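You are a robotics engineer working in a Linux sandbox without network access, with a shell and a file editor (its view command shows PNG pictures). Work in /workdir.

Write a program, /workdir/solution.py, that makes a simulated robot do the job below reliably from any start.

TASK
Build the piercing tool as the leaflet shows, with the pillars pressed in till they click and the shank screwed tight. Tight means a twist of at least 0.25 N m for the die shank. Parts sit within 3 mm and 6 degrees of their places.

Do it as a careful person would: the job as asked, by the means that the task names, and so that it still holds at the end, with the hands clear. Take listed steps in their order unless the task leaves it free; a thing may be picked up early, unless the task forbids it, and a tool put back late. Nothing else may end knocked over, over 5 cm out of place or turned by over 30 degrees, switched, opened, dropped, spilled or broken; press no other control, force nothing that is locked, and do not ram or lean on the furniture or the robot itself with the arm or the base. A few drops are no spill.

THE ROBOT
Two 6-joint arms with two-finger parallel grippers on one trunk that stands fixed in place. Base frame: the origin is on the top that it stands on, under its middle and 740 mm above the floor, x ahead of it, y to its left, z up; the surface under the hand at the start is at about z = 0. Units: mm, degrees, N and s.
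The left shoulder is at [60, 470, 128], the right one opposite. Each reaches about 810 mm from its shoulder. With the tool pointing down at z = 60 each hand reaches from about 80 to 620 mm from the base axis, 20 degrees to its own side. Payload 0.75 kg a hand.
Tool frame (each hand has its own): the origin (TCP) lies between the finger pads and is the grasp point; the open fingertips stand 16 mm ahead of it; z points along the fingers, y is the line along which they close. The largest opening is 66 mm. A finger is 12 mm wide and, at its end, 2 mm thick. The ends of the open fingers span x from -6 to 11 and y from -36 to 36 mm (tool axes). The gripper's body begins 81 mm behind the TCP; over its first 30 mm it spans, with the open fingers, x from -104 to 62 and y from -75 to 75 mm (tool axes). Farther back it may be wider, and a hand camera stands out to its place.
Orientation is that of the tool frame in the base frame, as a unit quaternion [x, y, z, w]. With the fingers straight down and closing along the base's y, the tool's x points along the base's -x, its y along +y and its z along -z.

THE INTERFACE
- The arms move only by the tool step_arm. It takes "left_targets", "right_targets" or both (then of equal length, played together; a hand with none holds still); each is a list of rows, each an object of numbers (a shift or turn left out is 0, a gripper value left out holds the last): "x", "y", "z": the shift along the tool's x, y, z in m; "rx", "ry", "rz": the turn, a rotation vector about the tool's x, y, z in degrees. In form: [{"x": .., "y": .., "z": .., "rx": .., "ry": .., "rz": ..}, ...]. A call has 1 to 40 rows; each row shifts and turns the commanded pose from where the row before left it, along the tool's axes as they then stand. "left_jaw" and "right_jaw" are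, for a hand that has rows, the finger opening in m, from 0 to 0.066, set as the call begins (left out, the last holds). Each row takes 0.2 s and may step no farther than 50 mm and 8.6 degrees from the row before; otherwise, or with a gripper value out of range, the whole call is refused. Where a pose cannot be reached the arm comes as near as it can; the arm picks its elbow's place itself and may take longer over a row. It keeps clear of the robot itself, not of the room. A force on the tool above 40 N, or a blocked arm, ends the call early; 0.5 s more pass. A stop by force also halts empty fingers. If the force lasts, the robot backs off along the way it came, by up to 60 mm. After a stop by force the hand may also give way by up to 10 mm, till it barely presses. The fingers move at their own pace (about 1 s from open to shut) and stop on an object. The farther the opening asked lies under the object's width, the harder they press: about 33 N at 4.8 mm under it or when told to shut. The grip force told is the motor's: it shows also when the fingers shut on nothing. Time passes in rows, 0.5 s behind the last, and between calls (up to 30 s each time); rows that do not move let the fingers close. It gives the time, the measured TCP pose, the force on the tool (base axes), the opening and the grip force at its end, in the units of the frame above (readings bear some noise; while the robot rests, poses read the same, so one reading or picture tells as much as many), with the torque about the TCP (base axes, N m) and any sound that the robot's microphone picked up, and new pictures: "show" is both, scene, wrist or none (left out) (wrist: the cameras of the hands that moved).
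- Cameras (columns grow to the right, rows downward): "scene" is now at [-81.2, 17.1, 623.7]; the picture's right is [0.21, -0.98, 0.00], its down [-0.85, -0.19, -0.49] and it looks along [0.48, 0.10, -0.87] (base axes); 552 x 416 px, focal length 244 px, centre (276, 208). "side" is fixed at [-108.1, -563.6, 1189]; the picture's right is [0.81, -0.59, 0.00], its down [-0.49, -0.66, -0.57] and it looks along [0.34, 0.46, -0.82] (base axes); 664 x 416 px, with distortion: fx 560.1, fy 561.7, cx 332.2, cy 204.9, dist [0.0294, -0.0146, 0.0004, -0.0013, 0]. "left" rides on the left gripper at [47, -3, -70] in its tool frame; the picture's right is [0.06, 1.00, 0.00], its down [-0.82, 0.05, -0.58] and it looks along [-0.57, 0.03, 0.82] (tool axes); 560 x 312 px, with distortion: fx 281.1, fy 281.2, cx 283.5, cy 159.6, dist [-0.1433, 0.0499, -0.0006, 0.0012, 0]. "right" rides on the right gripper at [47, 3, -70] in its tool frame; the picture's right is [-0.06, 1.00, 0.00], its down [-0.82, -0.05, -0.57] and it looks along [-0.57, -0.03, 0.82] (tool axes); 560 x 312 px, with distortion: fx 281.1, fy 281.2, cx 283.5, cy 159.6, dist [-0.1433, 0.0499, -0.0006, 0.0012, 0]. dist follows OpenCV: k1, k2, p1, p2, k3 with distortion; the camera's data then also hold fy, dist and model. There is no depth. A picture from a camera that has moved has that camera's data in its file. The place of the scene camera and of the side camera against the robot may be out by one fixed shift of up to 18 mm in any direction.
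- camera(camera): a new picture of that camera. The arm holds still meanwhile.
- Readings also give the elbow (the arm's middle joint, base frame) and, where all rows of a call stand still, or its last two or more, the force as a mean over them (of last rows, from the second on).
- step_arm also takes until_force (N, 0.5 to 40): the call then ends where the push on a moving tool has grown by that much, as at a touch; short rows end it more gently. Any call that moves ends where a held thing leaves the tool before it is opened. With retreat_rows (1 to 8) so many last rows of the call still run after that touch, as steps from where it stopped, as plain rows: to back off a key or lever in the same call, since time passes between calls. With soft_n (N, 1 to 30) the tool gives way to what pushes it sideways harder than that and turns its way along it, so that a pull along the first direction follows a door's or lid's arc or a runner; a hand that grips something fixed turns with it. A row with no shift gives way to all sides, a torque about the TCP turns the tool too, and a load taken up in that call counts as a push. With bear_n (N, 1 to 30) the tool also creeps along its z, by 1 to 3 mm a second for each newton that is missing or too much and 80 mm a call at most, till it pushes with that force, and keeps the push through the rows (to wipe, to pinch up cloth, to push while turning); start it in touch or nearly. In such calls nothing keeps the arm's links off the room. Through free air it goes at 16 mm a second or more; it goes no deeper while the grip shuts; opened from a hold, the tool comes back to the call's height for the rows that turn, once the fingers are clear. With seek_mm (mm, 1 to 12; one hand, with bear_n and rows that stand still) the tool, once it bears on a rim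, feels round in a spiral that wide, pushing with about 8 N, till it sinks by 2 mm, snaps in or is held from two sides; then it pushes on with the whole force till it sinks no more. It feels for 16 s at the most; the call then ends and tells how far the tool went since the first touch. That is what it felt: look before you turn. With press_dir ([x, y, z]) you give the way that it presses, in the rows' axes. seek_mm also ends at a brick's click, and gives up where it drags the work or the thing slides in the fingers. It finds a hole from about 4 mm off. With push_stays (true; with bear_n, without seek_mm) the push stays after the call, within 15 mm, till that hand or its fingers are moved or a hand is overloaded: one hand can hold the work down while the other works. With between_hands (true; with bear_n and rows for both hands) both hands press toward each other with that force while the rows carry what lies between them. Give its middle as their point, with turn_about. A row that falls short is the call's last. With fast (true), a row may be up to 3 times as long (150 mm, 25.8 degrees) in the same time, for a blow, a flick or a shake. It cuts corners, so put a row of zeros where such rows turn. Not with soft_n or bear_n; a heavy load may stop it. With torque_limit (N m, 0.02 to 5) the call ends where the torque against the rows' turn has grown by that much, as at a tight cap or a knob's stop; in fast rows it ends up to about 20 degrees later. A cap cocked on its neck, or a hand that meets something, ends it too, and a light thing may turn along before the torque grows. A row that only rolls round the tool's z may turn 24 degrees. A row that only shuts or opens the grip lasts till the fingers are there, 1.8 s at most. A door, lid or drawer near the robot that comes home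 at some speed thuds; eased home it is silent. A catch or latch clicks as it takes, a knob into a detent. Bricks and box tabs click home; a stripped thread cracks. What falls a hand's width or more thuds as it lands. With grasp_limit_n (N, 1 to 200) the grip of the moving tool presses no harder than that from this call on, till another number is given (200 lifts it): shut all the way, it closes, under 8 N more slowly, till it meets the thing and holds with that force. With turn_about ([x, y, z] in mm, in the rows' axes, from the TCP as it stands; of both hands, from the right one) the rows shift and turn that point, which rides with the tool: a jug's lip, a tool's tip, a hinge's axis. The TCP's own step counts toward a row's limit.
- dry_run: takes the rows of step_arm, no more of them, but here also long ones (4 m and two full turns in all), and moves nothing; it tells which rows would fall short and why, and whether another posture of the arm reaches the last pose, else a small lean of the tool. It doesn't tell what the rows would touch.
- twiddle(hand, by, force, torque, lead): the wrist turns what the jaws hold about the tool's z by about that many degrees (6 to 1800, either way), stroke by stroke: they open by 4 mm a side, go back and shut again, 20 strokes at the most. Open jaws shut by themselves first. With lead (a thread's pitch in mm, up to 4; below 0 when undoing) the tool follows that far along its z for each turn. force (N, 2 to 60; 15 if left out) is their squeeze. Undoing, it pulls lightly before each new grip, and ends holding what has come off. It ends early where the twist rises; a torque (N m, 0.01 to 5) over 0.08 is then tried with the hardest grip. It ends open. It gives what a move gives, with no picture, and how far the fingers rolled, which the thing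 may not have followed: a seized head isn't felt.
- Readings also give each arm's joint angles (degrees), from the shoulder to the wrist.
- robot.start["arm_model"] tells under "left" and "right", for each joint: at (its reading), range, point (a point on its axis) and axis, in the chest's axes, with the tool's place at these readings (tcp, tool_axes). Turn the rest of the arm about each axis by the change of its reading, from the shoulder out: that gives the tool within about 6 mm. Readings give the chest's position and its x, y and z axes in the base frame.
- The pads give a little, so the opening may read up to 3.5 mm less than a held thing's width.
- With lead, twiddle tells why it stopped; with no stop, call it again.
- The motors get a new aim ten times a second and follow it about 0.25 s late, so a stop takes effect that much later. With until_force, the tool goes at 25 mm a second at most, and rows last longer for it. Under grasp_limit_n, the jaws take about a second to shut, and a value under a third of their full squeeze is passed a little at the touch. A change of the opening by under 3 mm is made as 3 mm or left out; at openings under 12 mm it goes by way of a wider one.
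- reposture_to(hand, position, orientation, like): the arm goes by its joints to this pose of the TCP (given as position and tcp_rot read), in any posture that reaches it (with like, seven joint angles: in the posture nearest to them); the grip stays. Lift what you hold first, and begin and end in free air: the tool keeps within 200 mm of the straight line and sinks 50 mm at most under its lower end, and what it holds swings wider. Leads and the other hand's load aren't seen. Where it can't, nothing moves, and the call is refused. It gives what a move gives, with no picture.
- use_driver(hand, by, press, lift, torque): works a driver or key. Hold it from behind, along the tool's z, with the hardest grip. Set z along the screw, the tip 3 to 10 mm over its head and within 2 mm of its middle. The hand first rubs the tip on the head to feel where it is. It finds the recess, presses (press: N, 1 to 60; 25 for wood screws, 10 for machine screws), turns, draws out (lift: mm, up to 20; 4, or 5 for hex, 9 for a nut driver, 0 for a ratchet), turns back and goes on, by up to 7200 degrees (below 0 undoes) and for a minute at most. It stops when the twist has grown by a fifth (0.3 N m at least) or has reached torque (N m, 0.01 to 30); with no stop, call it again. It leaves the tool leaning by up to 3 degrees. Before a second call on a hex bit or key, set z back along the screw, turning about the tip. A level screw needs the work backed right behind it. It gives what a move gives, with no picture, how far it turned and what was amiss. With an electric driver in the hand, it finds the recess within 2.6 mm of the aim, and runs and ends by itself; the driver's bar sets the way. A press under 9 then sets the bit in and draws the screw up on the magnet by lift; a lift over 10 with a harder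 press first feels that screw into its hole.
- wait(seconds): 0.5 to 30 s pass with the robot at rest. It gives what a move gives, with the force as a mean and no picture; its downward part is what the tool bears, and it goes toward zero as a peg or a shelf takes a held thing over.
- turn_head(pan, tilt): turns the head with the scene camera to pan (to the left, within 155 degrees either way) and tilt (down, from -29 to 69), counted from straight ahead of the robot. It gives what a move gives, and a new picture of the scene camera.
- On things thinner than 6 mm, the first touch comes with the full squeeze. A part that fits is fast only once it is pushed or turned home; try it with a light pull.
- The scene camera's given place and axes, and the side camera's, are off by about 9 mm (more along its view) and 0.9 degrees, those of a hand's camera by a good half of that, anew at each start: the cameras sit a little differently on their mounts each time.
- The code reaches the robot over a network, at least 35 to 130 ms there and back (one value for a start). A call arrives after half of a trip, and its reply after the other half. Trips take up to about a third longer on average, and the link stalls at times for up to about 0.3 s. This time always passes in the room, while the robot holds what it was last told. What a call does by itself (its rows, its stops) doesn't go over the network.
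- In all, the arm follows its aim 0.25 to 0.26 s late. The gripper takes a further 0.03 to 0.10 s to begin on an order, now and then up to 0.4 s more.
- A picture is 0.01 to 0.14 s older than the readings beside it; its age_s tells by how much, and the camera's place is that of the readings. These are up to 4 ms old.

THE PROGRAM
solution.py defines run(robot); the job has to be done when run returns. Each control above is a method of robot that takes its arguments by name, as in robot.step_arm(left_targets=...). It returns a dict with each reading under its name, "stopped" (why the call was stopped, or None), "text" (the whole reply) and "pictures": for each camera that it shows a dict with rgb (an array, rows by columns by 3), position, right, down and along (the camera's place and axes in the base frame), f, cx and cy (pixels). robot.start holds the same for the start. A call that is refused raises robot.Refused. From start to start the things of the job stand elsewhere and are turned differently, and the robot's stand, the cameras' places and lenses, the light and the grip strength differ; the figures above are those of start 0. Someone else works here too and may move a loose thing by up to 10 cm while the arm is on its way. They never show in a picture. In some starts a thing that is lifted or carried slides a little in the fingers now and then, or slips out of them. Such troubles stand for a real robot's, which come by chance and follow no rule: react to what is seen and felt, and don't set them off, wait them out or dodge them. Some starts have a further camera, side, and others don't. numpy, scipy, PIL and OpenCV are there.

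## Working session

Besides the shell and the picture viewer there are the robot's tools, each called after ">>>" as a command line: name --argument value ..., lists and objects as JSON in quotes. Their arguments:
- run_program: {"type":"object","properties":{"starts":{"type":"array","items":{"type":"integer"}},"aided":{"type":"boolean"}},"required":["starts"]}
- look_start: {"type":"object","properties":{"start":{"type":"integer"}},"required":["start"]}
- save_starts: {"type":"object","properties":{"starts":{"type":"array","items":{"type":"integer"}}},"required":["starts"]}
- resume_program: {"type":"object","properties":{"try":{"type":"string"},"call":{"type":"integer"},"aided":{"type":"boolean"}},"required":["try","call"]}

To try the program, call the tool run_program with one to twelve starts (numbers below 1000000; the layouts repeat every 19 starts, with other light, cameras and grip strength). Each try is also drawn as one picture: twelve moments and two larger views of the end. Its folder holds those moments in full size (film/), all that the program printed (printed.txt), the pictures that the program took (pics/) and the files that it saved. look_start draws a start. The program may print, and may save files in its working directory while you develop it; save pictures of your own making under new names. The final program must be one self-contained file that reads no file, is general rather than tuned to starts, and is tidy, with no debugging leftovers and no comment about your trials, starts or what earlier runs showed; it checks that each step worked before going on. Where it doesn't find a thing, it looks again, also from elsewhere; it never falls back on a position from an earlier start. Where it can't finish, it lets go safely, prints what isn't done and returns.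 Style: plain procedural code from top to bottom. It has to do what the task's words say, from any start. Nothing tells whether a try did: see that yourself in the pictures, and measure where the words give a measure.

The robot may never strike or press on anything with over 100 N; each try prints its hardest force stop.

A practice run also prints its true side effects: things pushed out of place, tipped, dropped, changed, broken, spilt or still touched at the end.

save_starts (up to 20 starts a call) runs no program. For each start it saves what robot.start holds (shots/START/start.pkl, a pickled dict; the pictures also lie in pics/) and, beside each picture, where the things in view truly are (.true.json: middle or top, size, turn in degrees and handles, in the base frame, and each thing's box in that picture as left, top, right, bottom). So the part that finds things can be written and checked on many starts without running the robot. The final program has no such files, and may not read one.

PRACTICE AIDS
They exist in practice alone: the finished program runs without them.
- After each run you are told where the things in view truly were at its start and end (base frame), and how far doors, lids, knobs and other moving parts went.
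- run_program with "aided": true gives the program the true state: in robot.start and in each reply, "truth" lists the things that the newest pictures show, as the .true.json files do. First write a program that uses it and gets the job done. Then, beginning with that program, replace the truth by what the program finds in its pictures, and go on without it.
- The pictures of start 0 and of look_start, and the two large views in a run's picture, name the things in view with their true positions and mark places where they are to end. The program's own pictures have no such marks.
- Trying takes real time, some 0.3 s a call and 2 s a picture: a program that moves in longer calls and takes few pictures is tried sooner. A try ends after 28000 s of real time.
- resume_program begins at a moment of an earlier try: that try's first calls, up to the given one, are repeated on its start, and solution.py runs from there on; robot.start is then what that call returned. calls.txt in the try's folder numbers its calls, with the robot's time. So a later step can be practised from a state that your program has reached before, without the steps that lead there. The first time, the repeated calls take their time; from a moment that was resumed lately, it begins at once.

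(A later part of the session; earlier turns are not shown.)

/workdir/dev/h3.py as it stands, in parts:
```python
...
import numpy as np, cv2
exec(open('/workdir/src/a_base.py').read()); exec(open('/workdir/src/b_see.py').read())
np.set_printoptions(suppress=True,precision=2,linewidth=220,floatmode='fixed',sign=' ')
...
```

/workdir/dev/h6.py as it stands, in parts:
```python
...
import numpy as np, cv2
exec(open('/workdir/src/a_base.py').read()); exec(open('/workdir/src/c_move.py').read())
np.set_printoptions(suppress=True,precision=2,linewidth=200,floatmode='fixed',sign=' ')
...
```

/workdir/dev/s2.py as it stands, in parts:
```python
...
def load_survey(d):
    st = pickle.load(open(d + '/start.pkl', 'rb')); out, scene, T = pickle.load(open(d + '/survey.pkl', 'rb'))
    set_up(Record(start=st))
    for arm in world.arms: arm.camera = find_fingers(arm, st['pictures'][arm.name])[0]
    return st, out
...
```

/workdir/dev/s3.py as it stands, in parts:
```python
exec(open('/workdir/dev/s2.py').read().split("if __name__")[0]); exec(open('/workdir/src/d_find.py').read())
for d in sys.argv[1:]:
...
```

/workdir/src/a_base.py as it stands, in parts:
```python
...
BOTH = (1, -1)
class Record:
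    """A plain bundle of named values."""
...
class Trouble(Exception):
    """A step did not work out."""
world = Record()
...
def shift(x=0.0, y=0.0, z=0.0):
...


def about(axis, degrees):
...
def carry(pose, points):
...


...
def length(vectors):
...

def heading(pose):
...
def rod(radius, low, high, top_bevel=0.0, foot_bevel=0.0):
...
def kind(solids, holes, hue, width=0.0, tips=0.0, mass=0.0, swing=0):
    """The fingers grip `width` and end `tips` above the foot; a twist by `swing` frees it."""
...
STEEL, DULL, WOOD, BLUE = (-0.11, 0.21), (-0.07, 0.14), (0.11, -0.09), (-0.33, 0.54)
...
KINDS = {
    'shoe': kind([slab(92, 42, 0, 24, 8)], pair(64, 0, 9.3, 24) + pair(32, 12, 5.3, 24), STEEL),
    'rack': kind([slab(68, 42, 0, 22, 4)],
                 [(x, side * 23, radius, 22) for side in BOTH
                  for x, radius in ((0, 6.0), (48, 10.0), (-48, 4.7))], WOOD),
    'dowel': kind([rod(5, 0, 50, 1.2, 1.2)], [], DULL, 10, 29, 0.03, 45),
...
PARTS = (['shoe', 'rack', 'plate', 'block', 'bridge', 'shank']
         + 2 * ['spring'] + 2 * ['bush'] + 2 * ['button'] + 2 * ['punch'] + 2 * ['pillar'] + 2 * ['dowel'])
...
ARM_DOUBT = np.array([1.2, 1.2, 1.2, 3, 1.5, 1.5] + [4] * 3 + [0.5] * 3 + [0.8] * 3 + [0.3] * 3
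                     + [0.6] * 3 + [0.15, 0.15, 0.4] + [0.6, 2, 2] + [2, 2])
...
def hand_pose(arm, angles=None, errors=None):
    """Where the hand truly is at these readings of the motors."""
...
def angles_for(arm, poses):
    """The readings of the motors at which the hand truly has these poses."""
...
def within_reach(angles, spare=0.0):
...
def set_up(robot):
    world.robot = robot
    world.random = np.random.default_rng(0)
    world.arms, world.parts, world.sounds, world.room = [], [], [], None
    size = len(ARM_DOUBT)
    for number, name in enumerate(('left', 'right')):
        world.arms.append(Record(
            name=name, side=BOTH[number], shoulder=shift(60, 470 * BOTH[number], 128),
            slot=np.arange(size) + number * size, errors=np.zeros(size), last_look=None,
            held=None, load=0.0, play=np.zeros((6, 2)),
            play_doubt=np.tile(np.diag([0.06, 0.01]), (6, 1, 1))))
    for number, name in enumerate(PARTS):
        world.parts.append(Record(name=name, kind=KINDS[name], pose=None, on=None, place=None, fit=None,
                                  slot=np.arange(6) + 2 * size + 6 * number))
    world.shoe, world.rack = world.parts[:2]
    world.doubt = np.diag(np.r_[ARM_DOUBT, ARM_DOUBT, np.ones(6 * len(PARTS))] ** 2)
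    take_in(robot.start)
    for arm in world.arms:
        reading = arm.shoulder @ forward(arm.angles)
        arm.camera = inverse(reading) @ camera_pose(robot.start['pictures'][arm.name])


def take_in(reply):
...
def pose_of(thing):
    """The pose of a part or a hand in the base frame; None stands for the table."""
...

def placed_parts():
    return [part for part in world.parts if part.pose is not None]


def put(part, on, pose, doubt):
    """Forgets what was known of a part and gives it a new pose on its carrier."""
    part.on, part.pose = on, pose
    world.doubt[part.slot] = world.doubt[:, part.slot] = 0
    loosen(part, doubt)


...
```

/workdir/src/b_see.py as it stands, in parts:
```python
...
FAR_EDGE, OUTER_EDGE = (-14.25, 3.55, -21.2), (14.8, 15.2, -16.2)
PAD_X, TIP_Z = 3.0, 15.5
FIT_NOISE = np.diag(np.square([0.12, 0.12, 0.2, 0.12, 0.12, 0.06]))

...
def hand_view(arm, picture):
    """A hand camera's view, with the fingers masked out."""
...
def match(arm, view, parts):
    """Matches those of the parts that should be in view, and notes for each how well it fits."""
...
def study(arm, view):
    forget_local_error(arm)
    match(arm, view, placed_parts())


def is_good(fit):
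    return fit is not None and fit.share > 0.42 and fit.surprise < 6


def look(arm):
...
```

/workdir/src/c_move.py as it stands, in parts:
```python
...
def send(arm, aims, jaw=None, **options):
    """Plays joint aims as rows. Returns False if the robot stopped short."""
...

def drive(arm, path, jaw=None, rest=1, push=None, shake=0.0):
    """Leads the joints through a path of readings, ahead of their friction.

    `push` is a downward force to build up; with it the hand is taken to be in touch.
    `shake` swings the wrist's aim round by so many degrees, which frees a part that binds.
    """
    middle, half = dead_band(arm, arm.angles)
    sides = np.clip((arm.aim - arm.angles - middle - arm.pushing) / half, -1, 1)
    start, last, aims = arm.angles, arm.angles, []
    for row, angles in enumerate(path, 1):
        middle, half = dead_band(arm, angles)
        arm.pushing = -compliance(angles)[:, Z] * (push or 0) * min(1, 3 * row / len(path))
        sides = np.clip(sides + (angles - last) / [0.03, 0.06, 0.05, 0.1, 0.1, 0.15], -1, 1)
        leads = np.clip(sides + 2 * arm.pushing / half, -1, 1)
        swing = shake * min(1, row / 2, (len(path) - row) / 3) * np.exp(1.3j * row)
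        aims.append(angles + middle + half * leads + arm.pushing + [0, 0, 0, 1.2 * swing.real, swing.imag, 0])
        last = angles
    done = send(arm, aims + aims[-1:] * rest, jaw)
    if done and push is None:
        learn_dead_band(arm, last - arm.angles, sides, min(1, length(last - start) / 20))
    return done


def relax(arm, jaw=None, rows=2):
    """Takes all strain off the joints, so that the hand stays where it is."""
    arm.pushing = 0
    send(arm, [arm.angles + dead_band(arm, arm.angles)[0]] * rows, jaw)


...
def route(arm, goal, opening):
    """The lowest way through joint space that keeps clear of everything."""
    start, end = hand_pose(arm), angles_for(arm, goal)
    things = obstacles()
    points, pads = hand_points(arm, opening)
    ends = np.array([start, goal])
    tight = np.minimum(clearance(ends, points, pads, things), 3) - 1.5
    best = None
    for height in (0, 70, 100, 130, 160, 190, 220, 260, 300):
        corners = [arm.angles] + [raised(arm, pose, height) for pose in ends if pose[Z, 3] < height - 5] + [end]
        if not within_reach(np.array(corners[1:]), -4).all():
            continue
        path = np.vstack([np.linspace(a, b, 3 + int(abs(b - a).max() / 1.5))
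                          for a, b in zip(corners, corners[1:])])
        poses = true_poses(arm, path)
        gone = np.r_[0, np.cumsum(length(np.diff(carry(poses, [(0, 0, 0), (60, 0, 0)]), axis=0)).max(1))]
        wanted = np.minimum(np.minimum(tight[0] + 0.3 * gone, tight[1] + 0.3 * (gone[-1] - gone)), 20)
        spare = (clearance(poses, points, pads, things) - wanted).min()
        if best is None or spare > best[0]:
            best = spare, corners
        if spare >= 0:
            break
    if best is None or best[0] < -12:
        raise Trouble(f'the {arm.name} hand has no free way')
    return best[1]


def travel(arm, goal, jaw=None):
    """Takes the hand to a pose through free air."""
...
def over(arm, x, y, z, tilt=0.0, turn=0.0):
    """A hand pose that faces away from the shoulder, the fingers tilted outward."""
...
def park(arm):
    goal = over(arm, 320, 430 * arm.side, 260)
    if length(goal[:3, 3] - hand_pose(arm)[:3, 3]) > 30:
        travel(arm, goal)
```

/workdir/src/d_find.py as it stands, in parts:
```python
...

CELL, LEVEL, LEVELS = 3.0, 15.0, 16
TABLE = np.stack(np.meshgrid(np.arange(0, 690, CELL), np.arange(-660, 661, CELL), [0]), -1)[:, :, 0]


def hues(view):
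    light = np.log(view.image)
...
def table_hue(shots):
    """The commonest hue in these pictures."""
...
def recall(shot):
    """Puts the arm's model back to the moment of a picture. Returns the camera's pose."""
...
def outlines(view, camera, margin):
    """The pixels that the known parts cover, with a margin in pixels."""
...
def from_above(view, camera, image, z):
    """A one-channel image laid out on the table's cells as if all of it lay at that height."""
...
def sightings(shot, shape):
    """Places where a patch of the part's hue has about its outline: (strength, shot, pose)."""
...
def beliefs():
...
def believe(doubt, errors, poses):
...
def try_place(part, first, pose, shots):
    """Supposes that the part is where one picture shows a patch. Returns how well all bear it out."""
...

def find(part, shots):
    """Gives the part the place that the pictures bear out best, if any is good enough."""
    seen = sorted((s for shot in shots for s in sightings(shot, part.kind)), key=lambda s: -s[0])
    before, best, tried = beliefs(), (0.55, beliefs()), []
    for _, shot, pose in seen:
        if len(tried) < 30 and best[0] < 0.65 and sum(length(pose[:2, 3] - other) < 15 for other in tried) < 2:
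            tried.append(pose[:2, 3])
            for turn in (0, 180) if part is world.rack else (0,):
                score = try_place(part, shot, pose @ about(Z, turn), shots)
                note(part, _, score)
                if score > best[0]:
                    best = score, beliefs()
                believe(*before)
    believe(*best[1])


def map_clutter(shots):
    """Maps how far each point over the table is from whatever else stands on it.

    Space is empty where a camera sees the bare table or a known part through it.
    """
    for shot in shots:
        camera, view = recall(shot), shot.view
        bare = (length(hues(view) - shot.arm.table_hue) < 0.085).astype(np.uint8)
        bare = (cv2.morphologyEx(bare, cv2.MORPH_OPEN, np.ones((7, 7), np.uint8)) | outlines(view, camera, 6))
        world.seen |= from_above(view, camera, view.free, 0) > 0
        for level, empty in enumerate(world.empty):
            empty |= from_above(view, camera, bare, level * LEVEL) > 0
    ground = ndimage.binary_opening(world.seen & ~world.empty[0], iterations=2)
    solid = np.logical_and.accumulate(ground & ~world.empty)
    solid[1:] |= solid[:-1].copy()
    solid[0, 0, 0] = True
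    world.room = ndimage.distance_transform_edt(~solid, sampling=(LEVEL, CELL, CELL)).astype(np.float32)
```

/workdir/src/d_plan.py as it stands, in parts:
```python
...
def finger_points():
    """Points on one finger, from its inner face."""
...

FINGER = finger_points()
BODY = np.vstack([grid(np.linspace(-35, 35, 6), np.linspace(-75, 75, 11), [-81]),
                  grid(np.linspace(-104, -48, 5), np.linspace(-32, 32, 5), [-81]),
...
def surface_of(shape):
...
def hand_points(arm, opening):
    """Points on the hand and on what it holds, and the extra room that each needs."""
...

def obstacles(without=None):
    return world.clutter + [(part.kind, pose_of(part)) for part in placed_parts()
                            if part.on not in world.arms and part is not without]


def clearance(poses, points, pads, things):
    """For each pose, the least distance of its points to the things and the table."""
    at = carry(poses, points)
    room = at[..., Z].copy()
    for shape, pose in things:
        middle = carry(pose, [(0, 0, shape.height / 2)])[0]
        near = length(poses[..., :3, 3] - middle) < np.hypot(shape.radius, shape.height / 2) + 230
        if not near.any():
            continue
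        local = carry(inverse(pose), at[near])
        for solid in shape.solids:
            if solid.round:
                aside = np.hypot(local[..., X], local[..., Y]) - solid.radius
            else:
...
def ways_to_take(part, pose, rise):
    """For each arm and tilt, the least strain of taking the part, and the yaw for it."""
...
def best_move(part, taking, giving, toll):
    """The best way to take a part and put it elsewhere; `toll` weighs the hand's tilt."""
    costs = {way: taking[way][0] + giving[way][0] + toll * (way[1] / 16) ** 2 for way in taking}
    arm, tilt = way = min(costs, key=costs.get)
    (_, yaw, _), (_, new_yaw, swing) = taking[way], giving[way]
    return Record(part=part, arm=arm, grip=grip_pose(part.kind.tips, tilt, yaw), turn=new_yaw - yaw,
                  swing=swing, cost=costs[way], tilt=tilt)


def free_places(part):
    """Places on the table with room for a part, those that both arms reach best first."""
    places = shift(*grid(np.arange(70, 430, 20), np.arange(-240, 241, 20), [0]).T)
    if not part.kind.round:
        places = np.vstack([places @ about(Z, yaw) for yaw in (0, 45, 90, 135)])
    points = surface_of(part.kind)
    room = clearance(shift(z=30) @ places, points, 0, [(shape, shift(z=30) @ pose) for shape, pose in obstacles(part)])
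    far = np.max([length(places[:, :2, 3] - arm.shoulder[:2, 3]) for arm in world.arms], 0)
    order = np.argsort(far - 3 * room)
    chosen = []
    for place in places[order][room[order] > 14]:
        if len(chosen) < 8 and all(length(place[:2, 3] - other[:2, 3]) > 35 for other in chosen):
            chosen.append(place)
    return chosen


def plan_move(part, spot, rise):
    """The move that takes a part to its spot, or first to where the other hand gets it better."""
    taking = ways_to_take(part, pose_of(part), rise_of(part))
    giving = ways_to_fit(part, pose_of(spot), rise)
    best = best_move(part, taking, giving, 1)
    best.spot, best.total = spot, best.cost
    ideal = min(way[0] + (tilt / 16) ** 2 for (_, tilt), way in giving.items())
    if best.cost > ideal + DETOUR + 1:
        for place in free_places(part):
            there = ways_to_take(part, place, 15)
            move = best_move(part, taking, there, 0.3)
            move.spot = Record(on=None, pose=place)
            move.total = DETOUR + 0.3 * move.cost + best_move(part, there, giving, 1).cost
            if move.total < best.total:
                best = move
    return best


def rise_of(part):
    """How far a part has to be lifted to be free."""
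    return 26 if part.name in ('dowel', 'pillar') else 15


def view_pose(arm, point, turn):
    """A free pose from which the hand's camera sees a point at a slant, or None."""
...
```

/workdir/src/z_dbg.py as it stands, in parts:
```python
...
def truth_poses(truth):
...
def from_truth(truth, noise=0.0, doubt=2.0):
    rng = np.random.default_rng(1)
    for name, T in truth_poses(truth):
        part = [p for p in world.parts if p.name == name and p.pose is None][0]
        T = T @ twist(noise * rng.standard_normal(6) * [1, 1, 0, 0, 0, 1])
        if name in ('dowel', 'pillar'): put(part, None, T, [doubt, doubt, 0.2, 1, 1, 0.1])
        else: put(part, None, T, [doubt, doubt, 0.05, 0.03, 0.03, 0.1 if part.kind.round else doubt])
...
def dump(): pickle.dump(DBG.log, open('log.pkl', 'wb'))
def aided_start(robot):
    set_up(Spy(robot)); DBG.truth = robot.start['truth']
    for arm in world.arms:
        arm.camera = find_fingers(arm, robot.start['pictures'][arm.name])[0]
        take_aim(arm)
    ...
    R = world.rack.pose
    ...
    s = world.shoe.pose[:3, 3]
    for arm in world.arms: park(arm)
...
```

View /workdir/v/a.png

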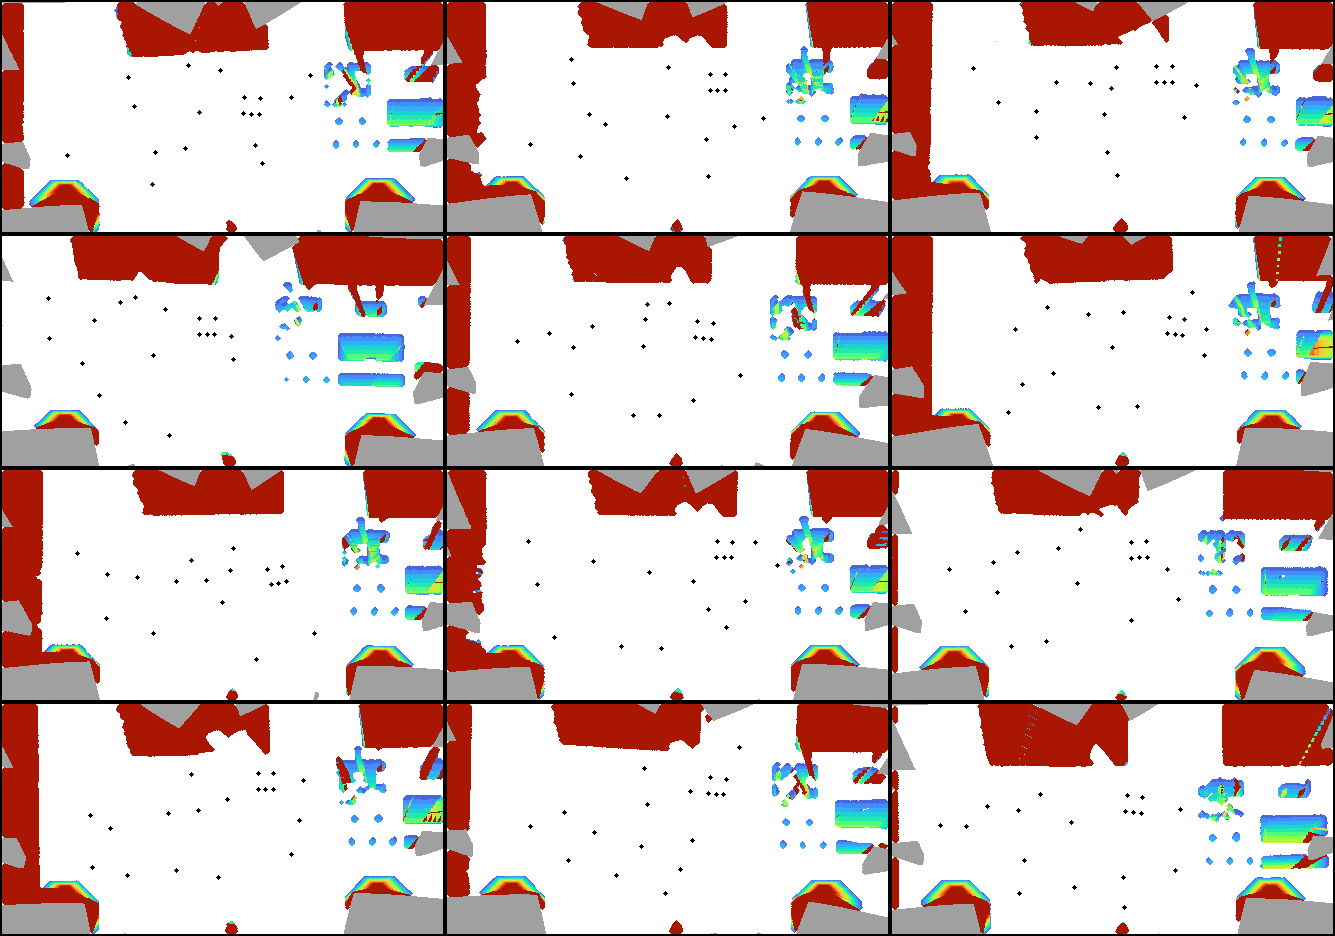

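```bash
cd /workdir; cp -r src src_bak1; python - <<'EOF'
import re
def sub(f, a, b, n=1):
    s = open('src/' + f).read(); assert s.count(a) >= 1, (f, a); open('src/' + f, 'w').write(s.replace(a, b) if n == 0 else s.replace(a, b, n))

# ---- base
sub('a_base.py', """    world.arms, world.parts, world.sounds, world.room = [], [], [], None
""", """    world.arms, world.parts, world.sounds, world.room = [], [], [], None
    world.failures = (Trouble, robot.Refused)
""")
sub('a_base.py', """            held=None, load=0.0, play=np.zeros((6, 2)),""", """            table_hue=None, held=None, load=0.0, play=np.zeros((6, 2)),""")
sub('a_base.py', """        world.parts.append(Record(name=name, kind=KINDS[name], pose=None, on=None, place=None, fit=None,
                                  slot=np.arange(6) + 2 * size + 6 * number))""",
"""        world.parts.append(Record(
            name=name, kind=KINDS[name], slot=np.arange(6) + 2 * size + 6 * number,
            pose=None, on=None, place=None, fit=None, misses=0, last_seen=None))""")
sub('a_base.py', """def placed_parts():
    return [part for part in world.parts if part.pose is not None]
""", """def is_known(thing):
    return thing not in world.parts or thing.pose is not None and is_known(thing.on)


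def placed_parts():
    return [part for part in world.parts if is_known(part)]


def named(name):
    return [part for part in world.parts if part.name == name]


def on_tool(thing):
    return thing is world.shoe or thing in world.parts and on_tool(thing.on)
""")
sub('a_base.py', """    part.on, part.pose = on, pose
    world.doubt[part.slot] =""", """    part.on, part.pose, part.misses = on, pose, 0
    world.doubt[part.slot] =""")

# ---- see
sub('b_see.py', "PAD_X, TIP_Z = 3.0, 15.5\n", "")
sub('b_see.py', """    match(arm, view, placed_parts())
""", """    match(arm, view, placed_parts())
    for part in placed_parts():
        if is_good(part.fit):
            part.misses = 0
        elif part.fit is not None and length(pose_of(part)[:3, 3] - hand_pose(arm)[:3, 3]) < 250:
            part.misses += part.fit.share < 0.3
""")

# ---- move
sub('c_move.py', """def drive(arm, path, jaw=None, rest=1, push=None, shake=0.0):""", """def drive(arm, path, jaw=None, rest=1, push=None, shake=0.0, **options):""")
sub('c_move.py', """done = send(arm, aims + aims[-1:] * rest, jaw)""", """done = send(arm, aims + aims[-1:] * rest, jaw, **options)""")
sub('c_move.py', """def relax(arm, jaw=None, rows=2):""", """def relax(arm, jaw=None, rows=2, **options):""")
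sub('c_move.py', """[0]] * rows, jaw)""", """[0]] * rows, jaw, **options)""")
sub('c_move.py', """    for height in (0, 70, 100, 130, 160, 190, 220, 260, 300):
""", """    near = length(goal[:2, 3] - start[:2, 3]) < 60
    for height in near * (0, 70) + (100, 130, 160, 190, 220, 260, 300):
""".replace("near = length(goal[:2, 3] - start[:2, 3]) < 60", "near = int(length(goal[:2, 3] - start[:2, 3]) < 60)"))
sub('c_move.py', """        travel(arm, goal)
""", """        travel(arm, goal)


def make_room(arm):
    for other in world.arms:
        if other is not arm:
            park(other)
""")

# ---- plan
sub('d_plan.py', """def obstacles(without=None):
    return world.clutter + [(part.kind, pose_of(part)) for part in placed_parts()
                            if part.on not in world.arms and part is not without]


def clearance(poses, points, pads, things):
    \"\"\"For each pose, the least distance of its points to the things and the table.\"\"\"
    at = carry(poses, points)
    room = at[..., Z].copy()
""", """def obstacles(without=None):
    return [(HEAD_POST, shift(-5, 0))] + [(part.kind, pose_of(part)) for part in placed_parts()
                                          if part.on not in world.arms and part is not without]


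def from_clutter(points):
    if world.room is None:
        return np.inf
    cells = np.round((points - TABLE[0, 0]) / [CELL, CELL, LEVEL]).astype(int)
    cells = np.clip(cells[..., ::-1], 0, np.array(world.room.shape) - 1)
    return world.room[cells[..., 0], cells[..., 1], cells[..., 2]]


def clearance(poses, points, pads, things, table=0.0):
    \"\"\"For each pose, the least distance of its points to the things, the clutter and the table.\"\"\"
    at = carry(poses, points)
    room = np.minimum(at[..., Z] - table, from_clutter(at))
""")
sub('d_plan.py', """FINGER = finger_points()
""", """CELL, LEVEL, LEVELS = 3.0, 15.0, 16
TABLE = np.stack(np.meshgrid(np.arange(0, 690, CELL), np.arange(-660, 661, CELL), [0]), -1)[:, :, 0]
HEAD_POST = kind([rod(45, 0, 60), rod(28, 60, 300)], [], DULL)
FINGER = finger_points()
""")
sub('d_plan.py', """    points = surface_of(part.kind)
    room = clearance(shift(z=30) @ places, points, 0, [(shape, shift(z=30) @ pose) for shape, pose in obstacles(part)])
""", """    room = clearance(places, surface_of(part.kind), 0, obstacles(part), table=-40)
""")
sub('d_plan.py', "swing=swing, cost=costs[way], tilt=tilt)", "swing=swing, cost=costs[way])")
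sub('d_plan.py', """def plan_move(part, spot, rise):
    \"\"\"The move that takes a part to its spot, or first to where the other hand gets it better.\"\"\"
    taking = ways_to_take(part, pose_of(part), rise_of(part))
""", """def plan_move(part, lift, spot, rise):
    \"\"\"The move that takes a part to its spot, or first to where the other hand gets it better.\"\"\"
    taking = ways_to_take(part, pose_of(part), lift)
""")
sub('d_plan.py', """def rise_of(part):
    \"\"\"How far a part has to be lifted to be free.\"\"\"
    return 26 if part.name in ('dowel', 'pillar') else 15


""", "")

# ---- find
sub('d_find.py', """CELL, LEVEL, LEVELS = 3.0, 15.0, 16
TABLE = np.stack(np.meshgrid(np.arange(0, 690, CELL), np.arange(-660, 661, CELL), [0]), -1)[:, :, 0]

""", """STANDS = [(340, 130), (210, 170), (130, 240), (90, 330), (210, 340), (350, 300), (170, 470), (370, 470)]

""")
s = open('src/d_find.py').read()
s = s[:s.index('def find(part, shots):')] + '''def find(part, shots):
    """Gives the part the place that the pictures bear out best, if any is good enough.

    Returns the places that it tried.
    """
    seen = sorted((s for shot in shots for s in sightings(shot, part.kind)), key=lambda s: -s[0])
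    before, best, tried = beliefs(), (0.55, beliefs()), []
    for _, shot, pose in seen:
        again = sum(length(pose[:2, 3] - other) < 15 for other in tried)
        if len(tried) < 30 and best[0] < 0.65 and again < 2:
            tried.append(pose[:2, 3])
            for turn in (0,) if part.kind.round or part.last_seen is None and part is not world.rack else (0, 180):
                score = try_place(part, shot, pose @ about(Z, turn), shots)
                if score > best[0]:
                    best = score, beliefs()
                believe(*before)
    believe(*best[1])
    take_in(world.reply)
    return tried


def map_clutter(shots):
    """Maps how far each point between the shoulders is from whatever else stands on the table.

    Space is empty where a camera sees the bare table or a known part through it.
    """
    seen = np.zeros(TABLE.shape[:2], bool)
    empty = np.zeros((LEVELS,) + seen.shape, bool)
    for shot in shots:
        camera, view = recall(shot), shot.view
        bare = (length(hues(view) - shot.arm.table_hue) < 0.085).astype(np.uint8)
        bare = cv2.morphologyEx(bare, cv2.MORPH_OPEN, np.ones((7, 7), np.uint8)) | outlines(view, camera, 6)
        seen |= from_above(view, camera, view.free, 0) > 0
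        for level in range(LEVELS):
            empty[level] |= from_above(view, camera, bare, level * LEVEL) > 0
    ground = ndimage.binary_opening(seen & ~empty[0] & (abs(TABLE[..., Y]) < 500), iterations=2)
    solid = ndimage.binary_closing(np.logical_and.accumulate(ground & ~empty), np.ones((1, 35, 1)))
    solid[1:] |= solid[:-1].copy()
    solid[0, 0, 0] = True
    world.room = ndimage.distance_transform_edt(~solid, sampling=(LEVEL, CELL, CELL)).astype(np.float32)
    take_in(world.reply)


def shoot(stands):
    """Takes a picture from each stand, an arm and a pose, that the hand can get to."""
    shots = []
    for arm, pose in stands:
        make_room(arm)
        if can_stand(arm, pose):
            travel(arm, pose, 66)
            shots.append(Record(arm=arm, view=look(arm), angles=arm.angles))
    return shots


def nearer_arm(point):
    return min(world.arms, key=lambda arm: length(point[:2] - arm.shoulder[:2, 3]))


def locate(part, shots):
    """Finds a part in the pictures, or else in closer ones of whatever looked like it."""
    looked = []
    for place in find(part, shots):
        if part.pose is None and len(looked) < 4 and all(length(place - other) > 25 for other in looked):
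            looked.append(place)
            arm = nearer_arm(place)
            poses = [view_pose(arm, (*place, 40), turn) for turn in (30, -30)]
            find(part, shoot([(arm, pose) for pose in poses if pose is not None]))


def fill_rack():
    """The dowels and pillars stand in the rack's holes; the hands check that as they come near."""
    for name, x in (('dowel', 0), ('pillar', 48)):
        for part, side in zip(named(name), BOTH):
            if part.pose is None and part.last_seen is None:
                put(part, world.rack, shift(x, side * 23, 6), [0.6, 0.6, 0.2, 1, 1, 0.1])


def survey(height, turn, near=None):
    """Pictures of the whole table, or those three that show most of what is round a point."""
    stands = [(arm, over(arm, x, y * arm.side, height, -12, turn)) for arm in world.arms for x, y in STANDS]
    if near is not None:
        ranks = np.argsort([length(carry(pose, [(-50, 0, 0)])[0, :2] - near[:2]) for _, pose in stands])
        stands = [stands[number] for number in sorted(ranks[:3])]
    return shoot(stands)


def missing_parts():
    return [part for part in world.parts if part.pose is None]


def search():
    """Finds every part whose place is not known: round its last place, then all over the table."""
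    for part in missing_parts():
        if part.last_seen is not None:
            locate(part, survey(200, 0, part.last_seen[:3, 3]))
    for height, turn in ((220, 0), (190, 20), (160, -20)):
        if missing_parts():
            shots = survey(height, turn)
            if world.room is None:
                for arm in world.arms:
                    arm.table_hue = table_hue([shot for shot in shots if shot.arm is arm])
            for part in world.parts:
                if part.pose is None:
                    find(part, shots)
                if is_known(world.rack):
                    fill_rack()
            map_clutter(shots)
            for part in missing_parts():
                locate(part, shots)
    if missing_parts():
        raise Trouble(f'the {missing_parts()[0].name} is nowhere to be seen')
'''
open('src/d_find.py', 'w').write(s)
EOF
grep -n "def view_pose" -A14 src/d_plan.py
```

```text
188:def view_pose(arm, point, turn):
189-    """A free pose from which the hand's camera sees a point at a slant, or None."""
190-    points, pads = hand_points(arm, 66)
191-    things = obstacles()
192-    for ahead in (45, 70, 100, 130):
193-        for tilt in (8, 20, 32):
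194-            pose = over(arm, *point, tilt, turn) @ shift(x=0.84 * ahead + 12, z=-ahead)
195-            if (within_reach(angles_for(arm, pose), 6)
196-                    and clearance(pose[None], points, pads, things)[0] > 15):
197-                return pose
198-    return None
```

```bash
cd /workdir; cat > dev/ed.py <<'EOF'
def sub(f, a, b, n=1):
    s = open('/workdir/src/' + f).read(); assert s.count(a) >= 1, (f, a); open('/workdir/src/' + f, 'w').write(s.replace(a, b) if n == 0 else s.replace(a, b, n))
def cut(f, a, b, new):
    """replace from the start of a up to (not including) b; b None = end"""
    s = open('/workdir/src/' + f).read(); i = s.index(a); j = len(s) if b is None else s.index(b, i + 1)
    open('/workdir/src/' + f, 'w').write(s[:i] + new + s[j:])
EOF
python - <<'EOF'
exec(open('dev/ed.py').read())
sub('a_base.py', """    world.doubt = np.diag(np.r_[ARM_DOUBT, ARM_DOUBT, np.ones(6 * len(PARTS))] ** 2)
""", """    world.doubt = np.diag(np.r_[ARM_DOUBT, ARM_DOUBT, np.ones(6 * len(PARTS))] ** 2)
    for name, x in (('dowel', 0), ('pillar', 48)):
        for part, side in zip(named(name), BOTH):
            put(part, world.rack, shift(x, side * 23, 6), [0.6, 0.6, 0.2, 1, 1, 0.1])
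""")
cut('d_plan.py', 'def view_pose', None, '''def can_stand(arm, pose):
    return (within_reach(angles_for(arm, pose), 6)
            and clearance(pose[None], *hand_points(arm, 66), obstacles())[0] > 15)


def view_pose(arm, point, turn):
    """A free pose from which the hand's camera sees a point at a slant, or None."""
    for ahead in (45, 70, 100, 130):
        for tilt in (8, 20, 32):
            pose = over(arm, *point, tilt, turn) @ shift(x=0.84 * ahead + 12, z=-ahead)
            if can_stand(arm, pose):
                return pose
    return None
''')
cut('d_find.py', 'def fill_rack', 'def survey', '')
sub('d_find.py', """            for turn in (0,) if part.kind.round or part.last_seen is None and part is not world.rack else (0, 180):
""", """            for turn in half_turns(part, pose):
""")
sub('d_find.py', """def find(part, shots):""", '''def half_turns(part, pose):
    """Which ways round a part may stand; only the rack's two ends differ."""
    if part.last_seen is not None:
        return [180 * (pose[:3, X] @ part.last_seen[:3, X] < 0)]
    return [0, 180] if part is world.rack else [0]


def find(part, shots):''')
sub('d_find.py', """            for part in world.parts:
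                if part.pose is None:
                    find(part, shots)
                if is_known(world.rack):
                    fill_rack()
            map_clutter(shots)
            for part in missing_parts():
                locate(part, shots)
""", """            for part in missing_parts():
                find(part, shots)
            map_clutter(shots)
            for part in missing_parts():
                locate(part, shots)
                map_clutter(shots)
""")
sub('z_dbg.py', "part = [p for p in world.parts if p.name == name and p.pose is None][0]", "part = [p for p in world.parts if p.name == name and (p.pose is None or p.on is not None)][0]")
sub('z_dbg.py', "\n# =====", "\n\n# =====")
cut('z_dbg.py', 'def aided_start', None, '')
EOF
cat > dev/s3.py <<'EOF'
exec(open('/workdir/dev/s2.py').read().split("if __name__")[0]); exec(open('/workdir/src/d_find.py').read())
_try = try_place
def try_place(part, first, pose, shots):
    s = _try(part, first, pose, shots); N.append((err(part) < 22, heading(pose), s)); return s
for d in sys.argv[1:]:
    st, out = load_survey('/workdir/runs/021_start' + d); TP = truth_poses(st['truth']); t0 = time.time(); shots = []
    for name, q, w, pic, _ in out:
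        arm = world.arms[name == 'right']; arm.angles, arm.opening = q, w
        shots.append(Record(arm=arm, angles=q, view=hand_view(arm, pic)))
    for arm in world.arms: arm.table_hue = table_hue([s for s in shots if s.arm is arm])
    def err(part): return min(length(T[:2, 3] - part.pose[:2, 3]) for n, T in TP if n == part.name)
    line_ = []
    for part in missing_parts():
        N = []; find(part, shots)
        g = [n for n in N if n[0]]; b = [n for n in N if not n[0]]
        line_.append('%s %s %.2f/%.2f' % (part.name[:4], 'MISS' if part.pose is None else ('%.0f' % err(part) if err(part) < 22 else 'WRONG'), max([n[2] for n in g] + [0]), max([n[2] for n in b] + [0])))
        if part is world.rack and part.pose is not None:
            line_.append('RACK yaw %.0f %s' % ((heading(part.pose) - heading([T for n, T in TP if n == 'rack'][0]) + 180) % 360 - 180, np.array([n[2] for n in g])))
    t1 = time.time(); map_clutter(shots)
    H = (world.room == 0).sum(0); im = cv2.applyColorMap((H * 15).astype(np.uint8), cv2.COLORMAP_TURBO); im[H == 0] = 255
    for n, T in TP: cv2.circle(im, (int(T[0, 3] / 3), int((T[1, 3] + 660) / 3)), 2, (0, 0, 0), -1)
    cv2.imwrite('/tmp/map%s.png' % d, im.transpose(1, 0, 2)[::-1, ::-1]); pickle.dump((world.room, [(p.name, p.pose, p.on is not None) for p in world.parts], [a.errors for a in world.arms]), open('/tmp/room%s.pkl' % d, 'wb'))
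    line_ = [l for l in line_ if 'MISS' in l or 'WRONG' in l or 'RACK' in l] + ['map %.0fs' % (time.time() - t1)]
    print(d, '%.0fs' % (time.time() - t0), ' '.join(line_), flush=True)
EOF
sed -i 's/set_up(Record(start=st))/set_up(Record(start=st, Refused=KeyError))/' dev/s2.py dev/p2.py
export OMP_NUM_THREADS=1 OPENBLAS_NUM_THREADS=1; (python dev/s3.py 95 96 97 98 99 100 > /tmp/a.txt 2>&1 &  python dev/s3.py 101 102 103 104 105 106 > /tmp/b.txt 2>&1; wait); cat /tmp/a.txt /tmp/b.txt
```

```text
95 29s RACK yaw 1 [0.97 0.71] map 5s
96 30s RACK yaw -0 [0.96 0.71] map 5s
97 30s RACK yaw -1 [0.97 0.7 ] map 5s
98 30s RACK yaw -0 [0.97 0.69] map 5s
99 29s RACK yaw 0 [0.7  0.97] map 5s
100 31s RACK yaw -0 [0.69 0.95] map 5s
101 31s RACK yaw -0 [0.94 0.66] map 5s
102 29s RACK yaw 0 [0.97 0.73] map 5s
103 32s RACK yaw -0 [0.96 0.69] butt MISS 0.00/0.00 map 5s
104 29s RACK yaw 1 [0.96 0.72] map 5s
105 31s RACK yaw -0 [0.7  0.95] map 5s
106 28s RACK yaw 0 [0.97 0.69] map 5s
```

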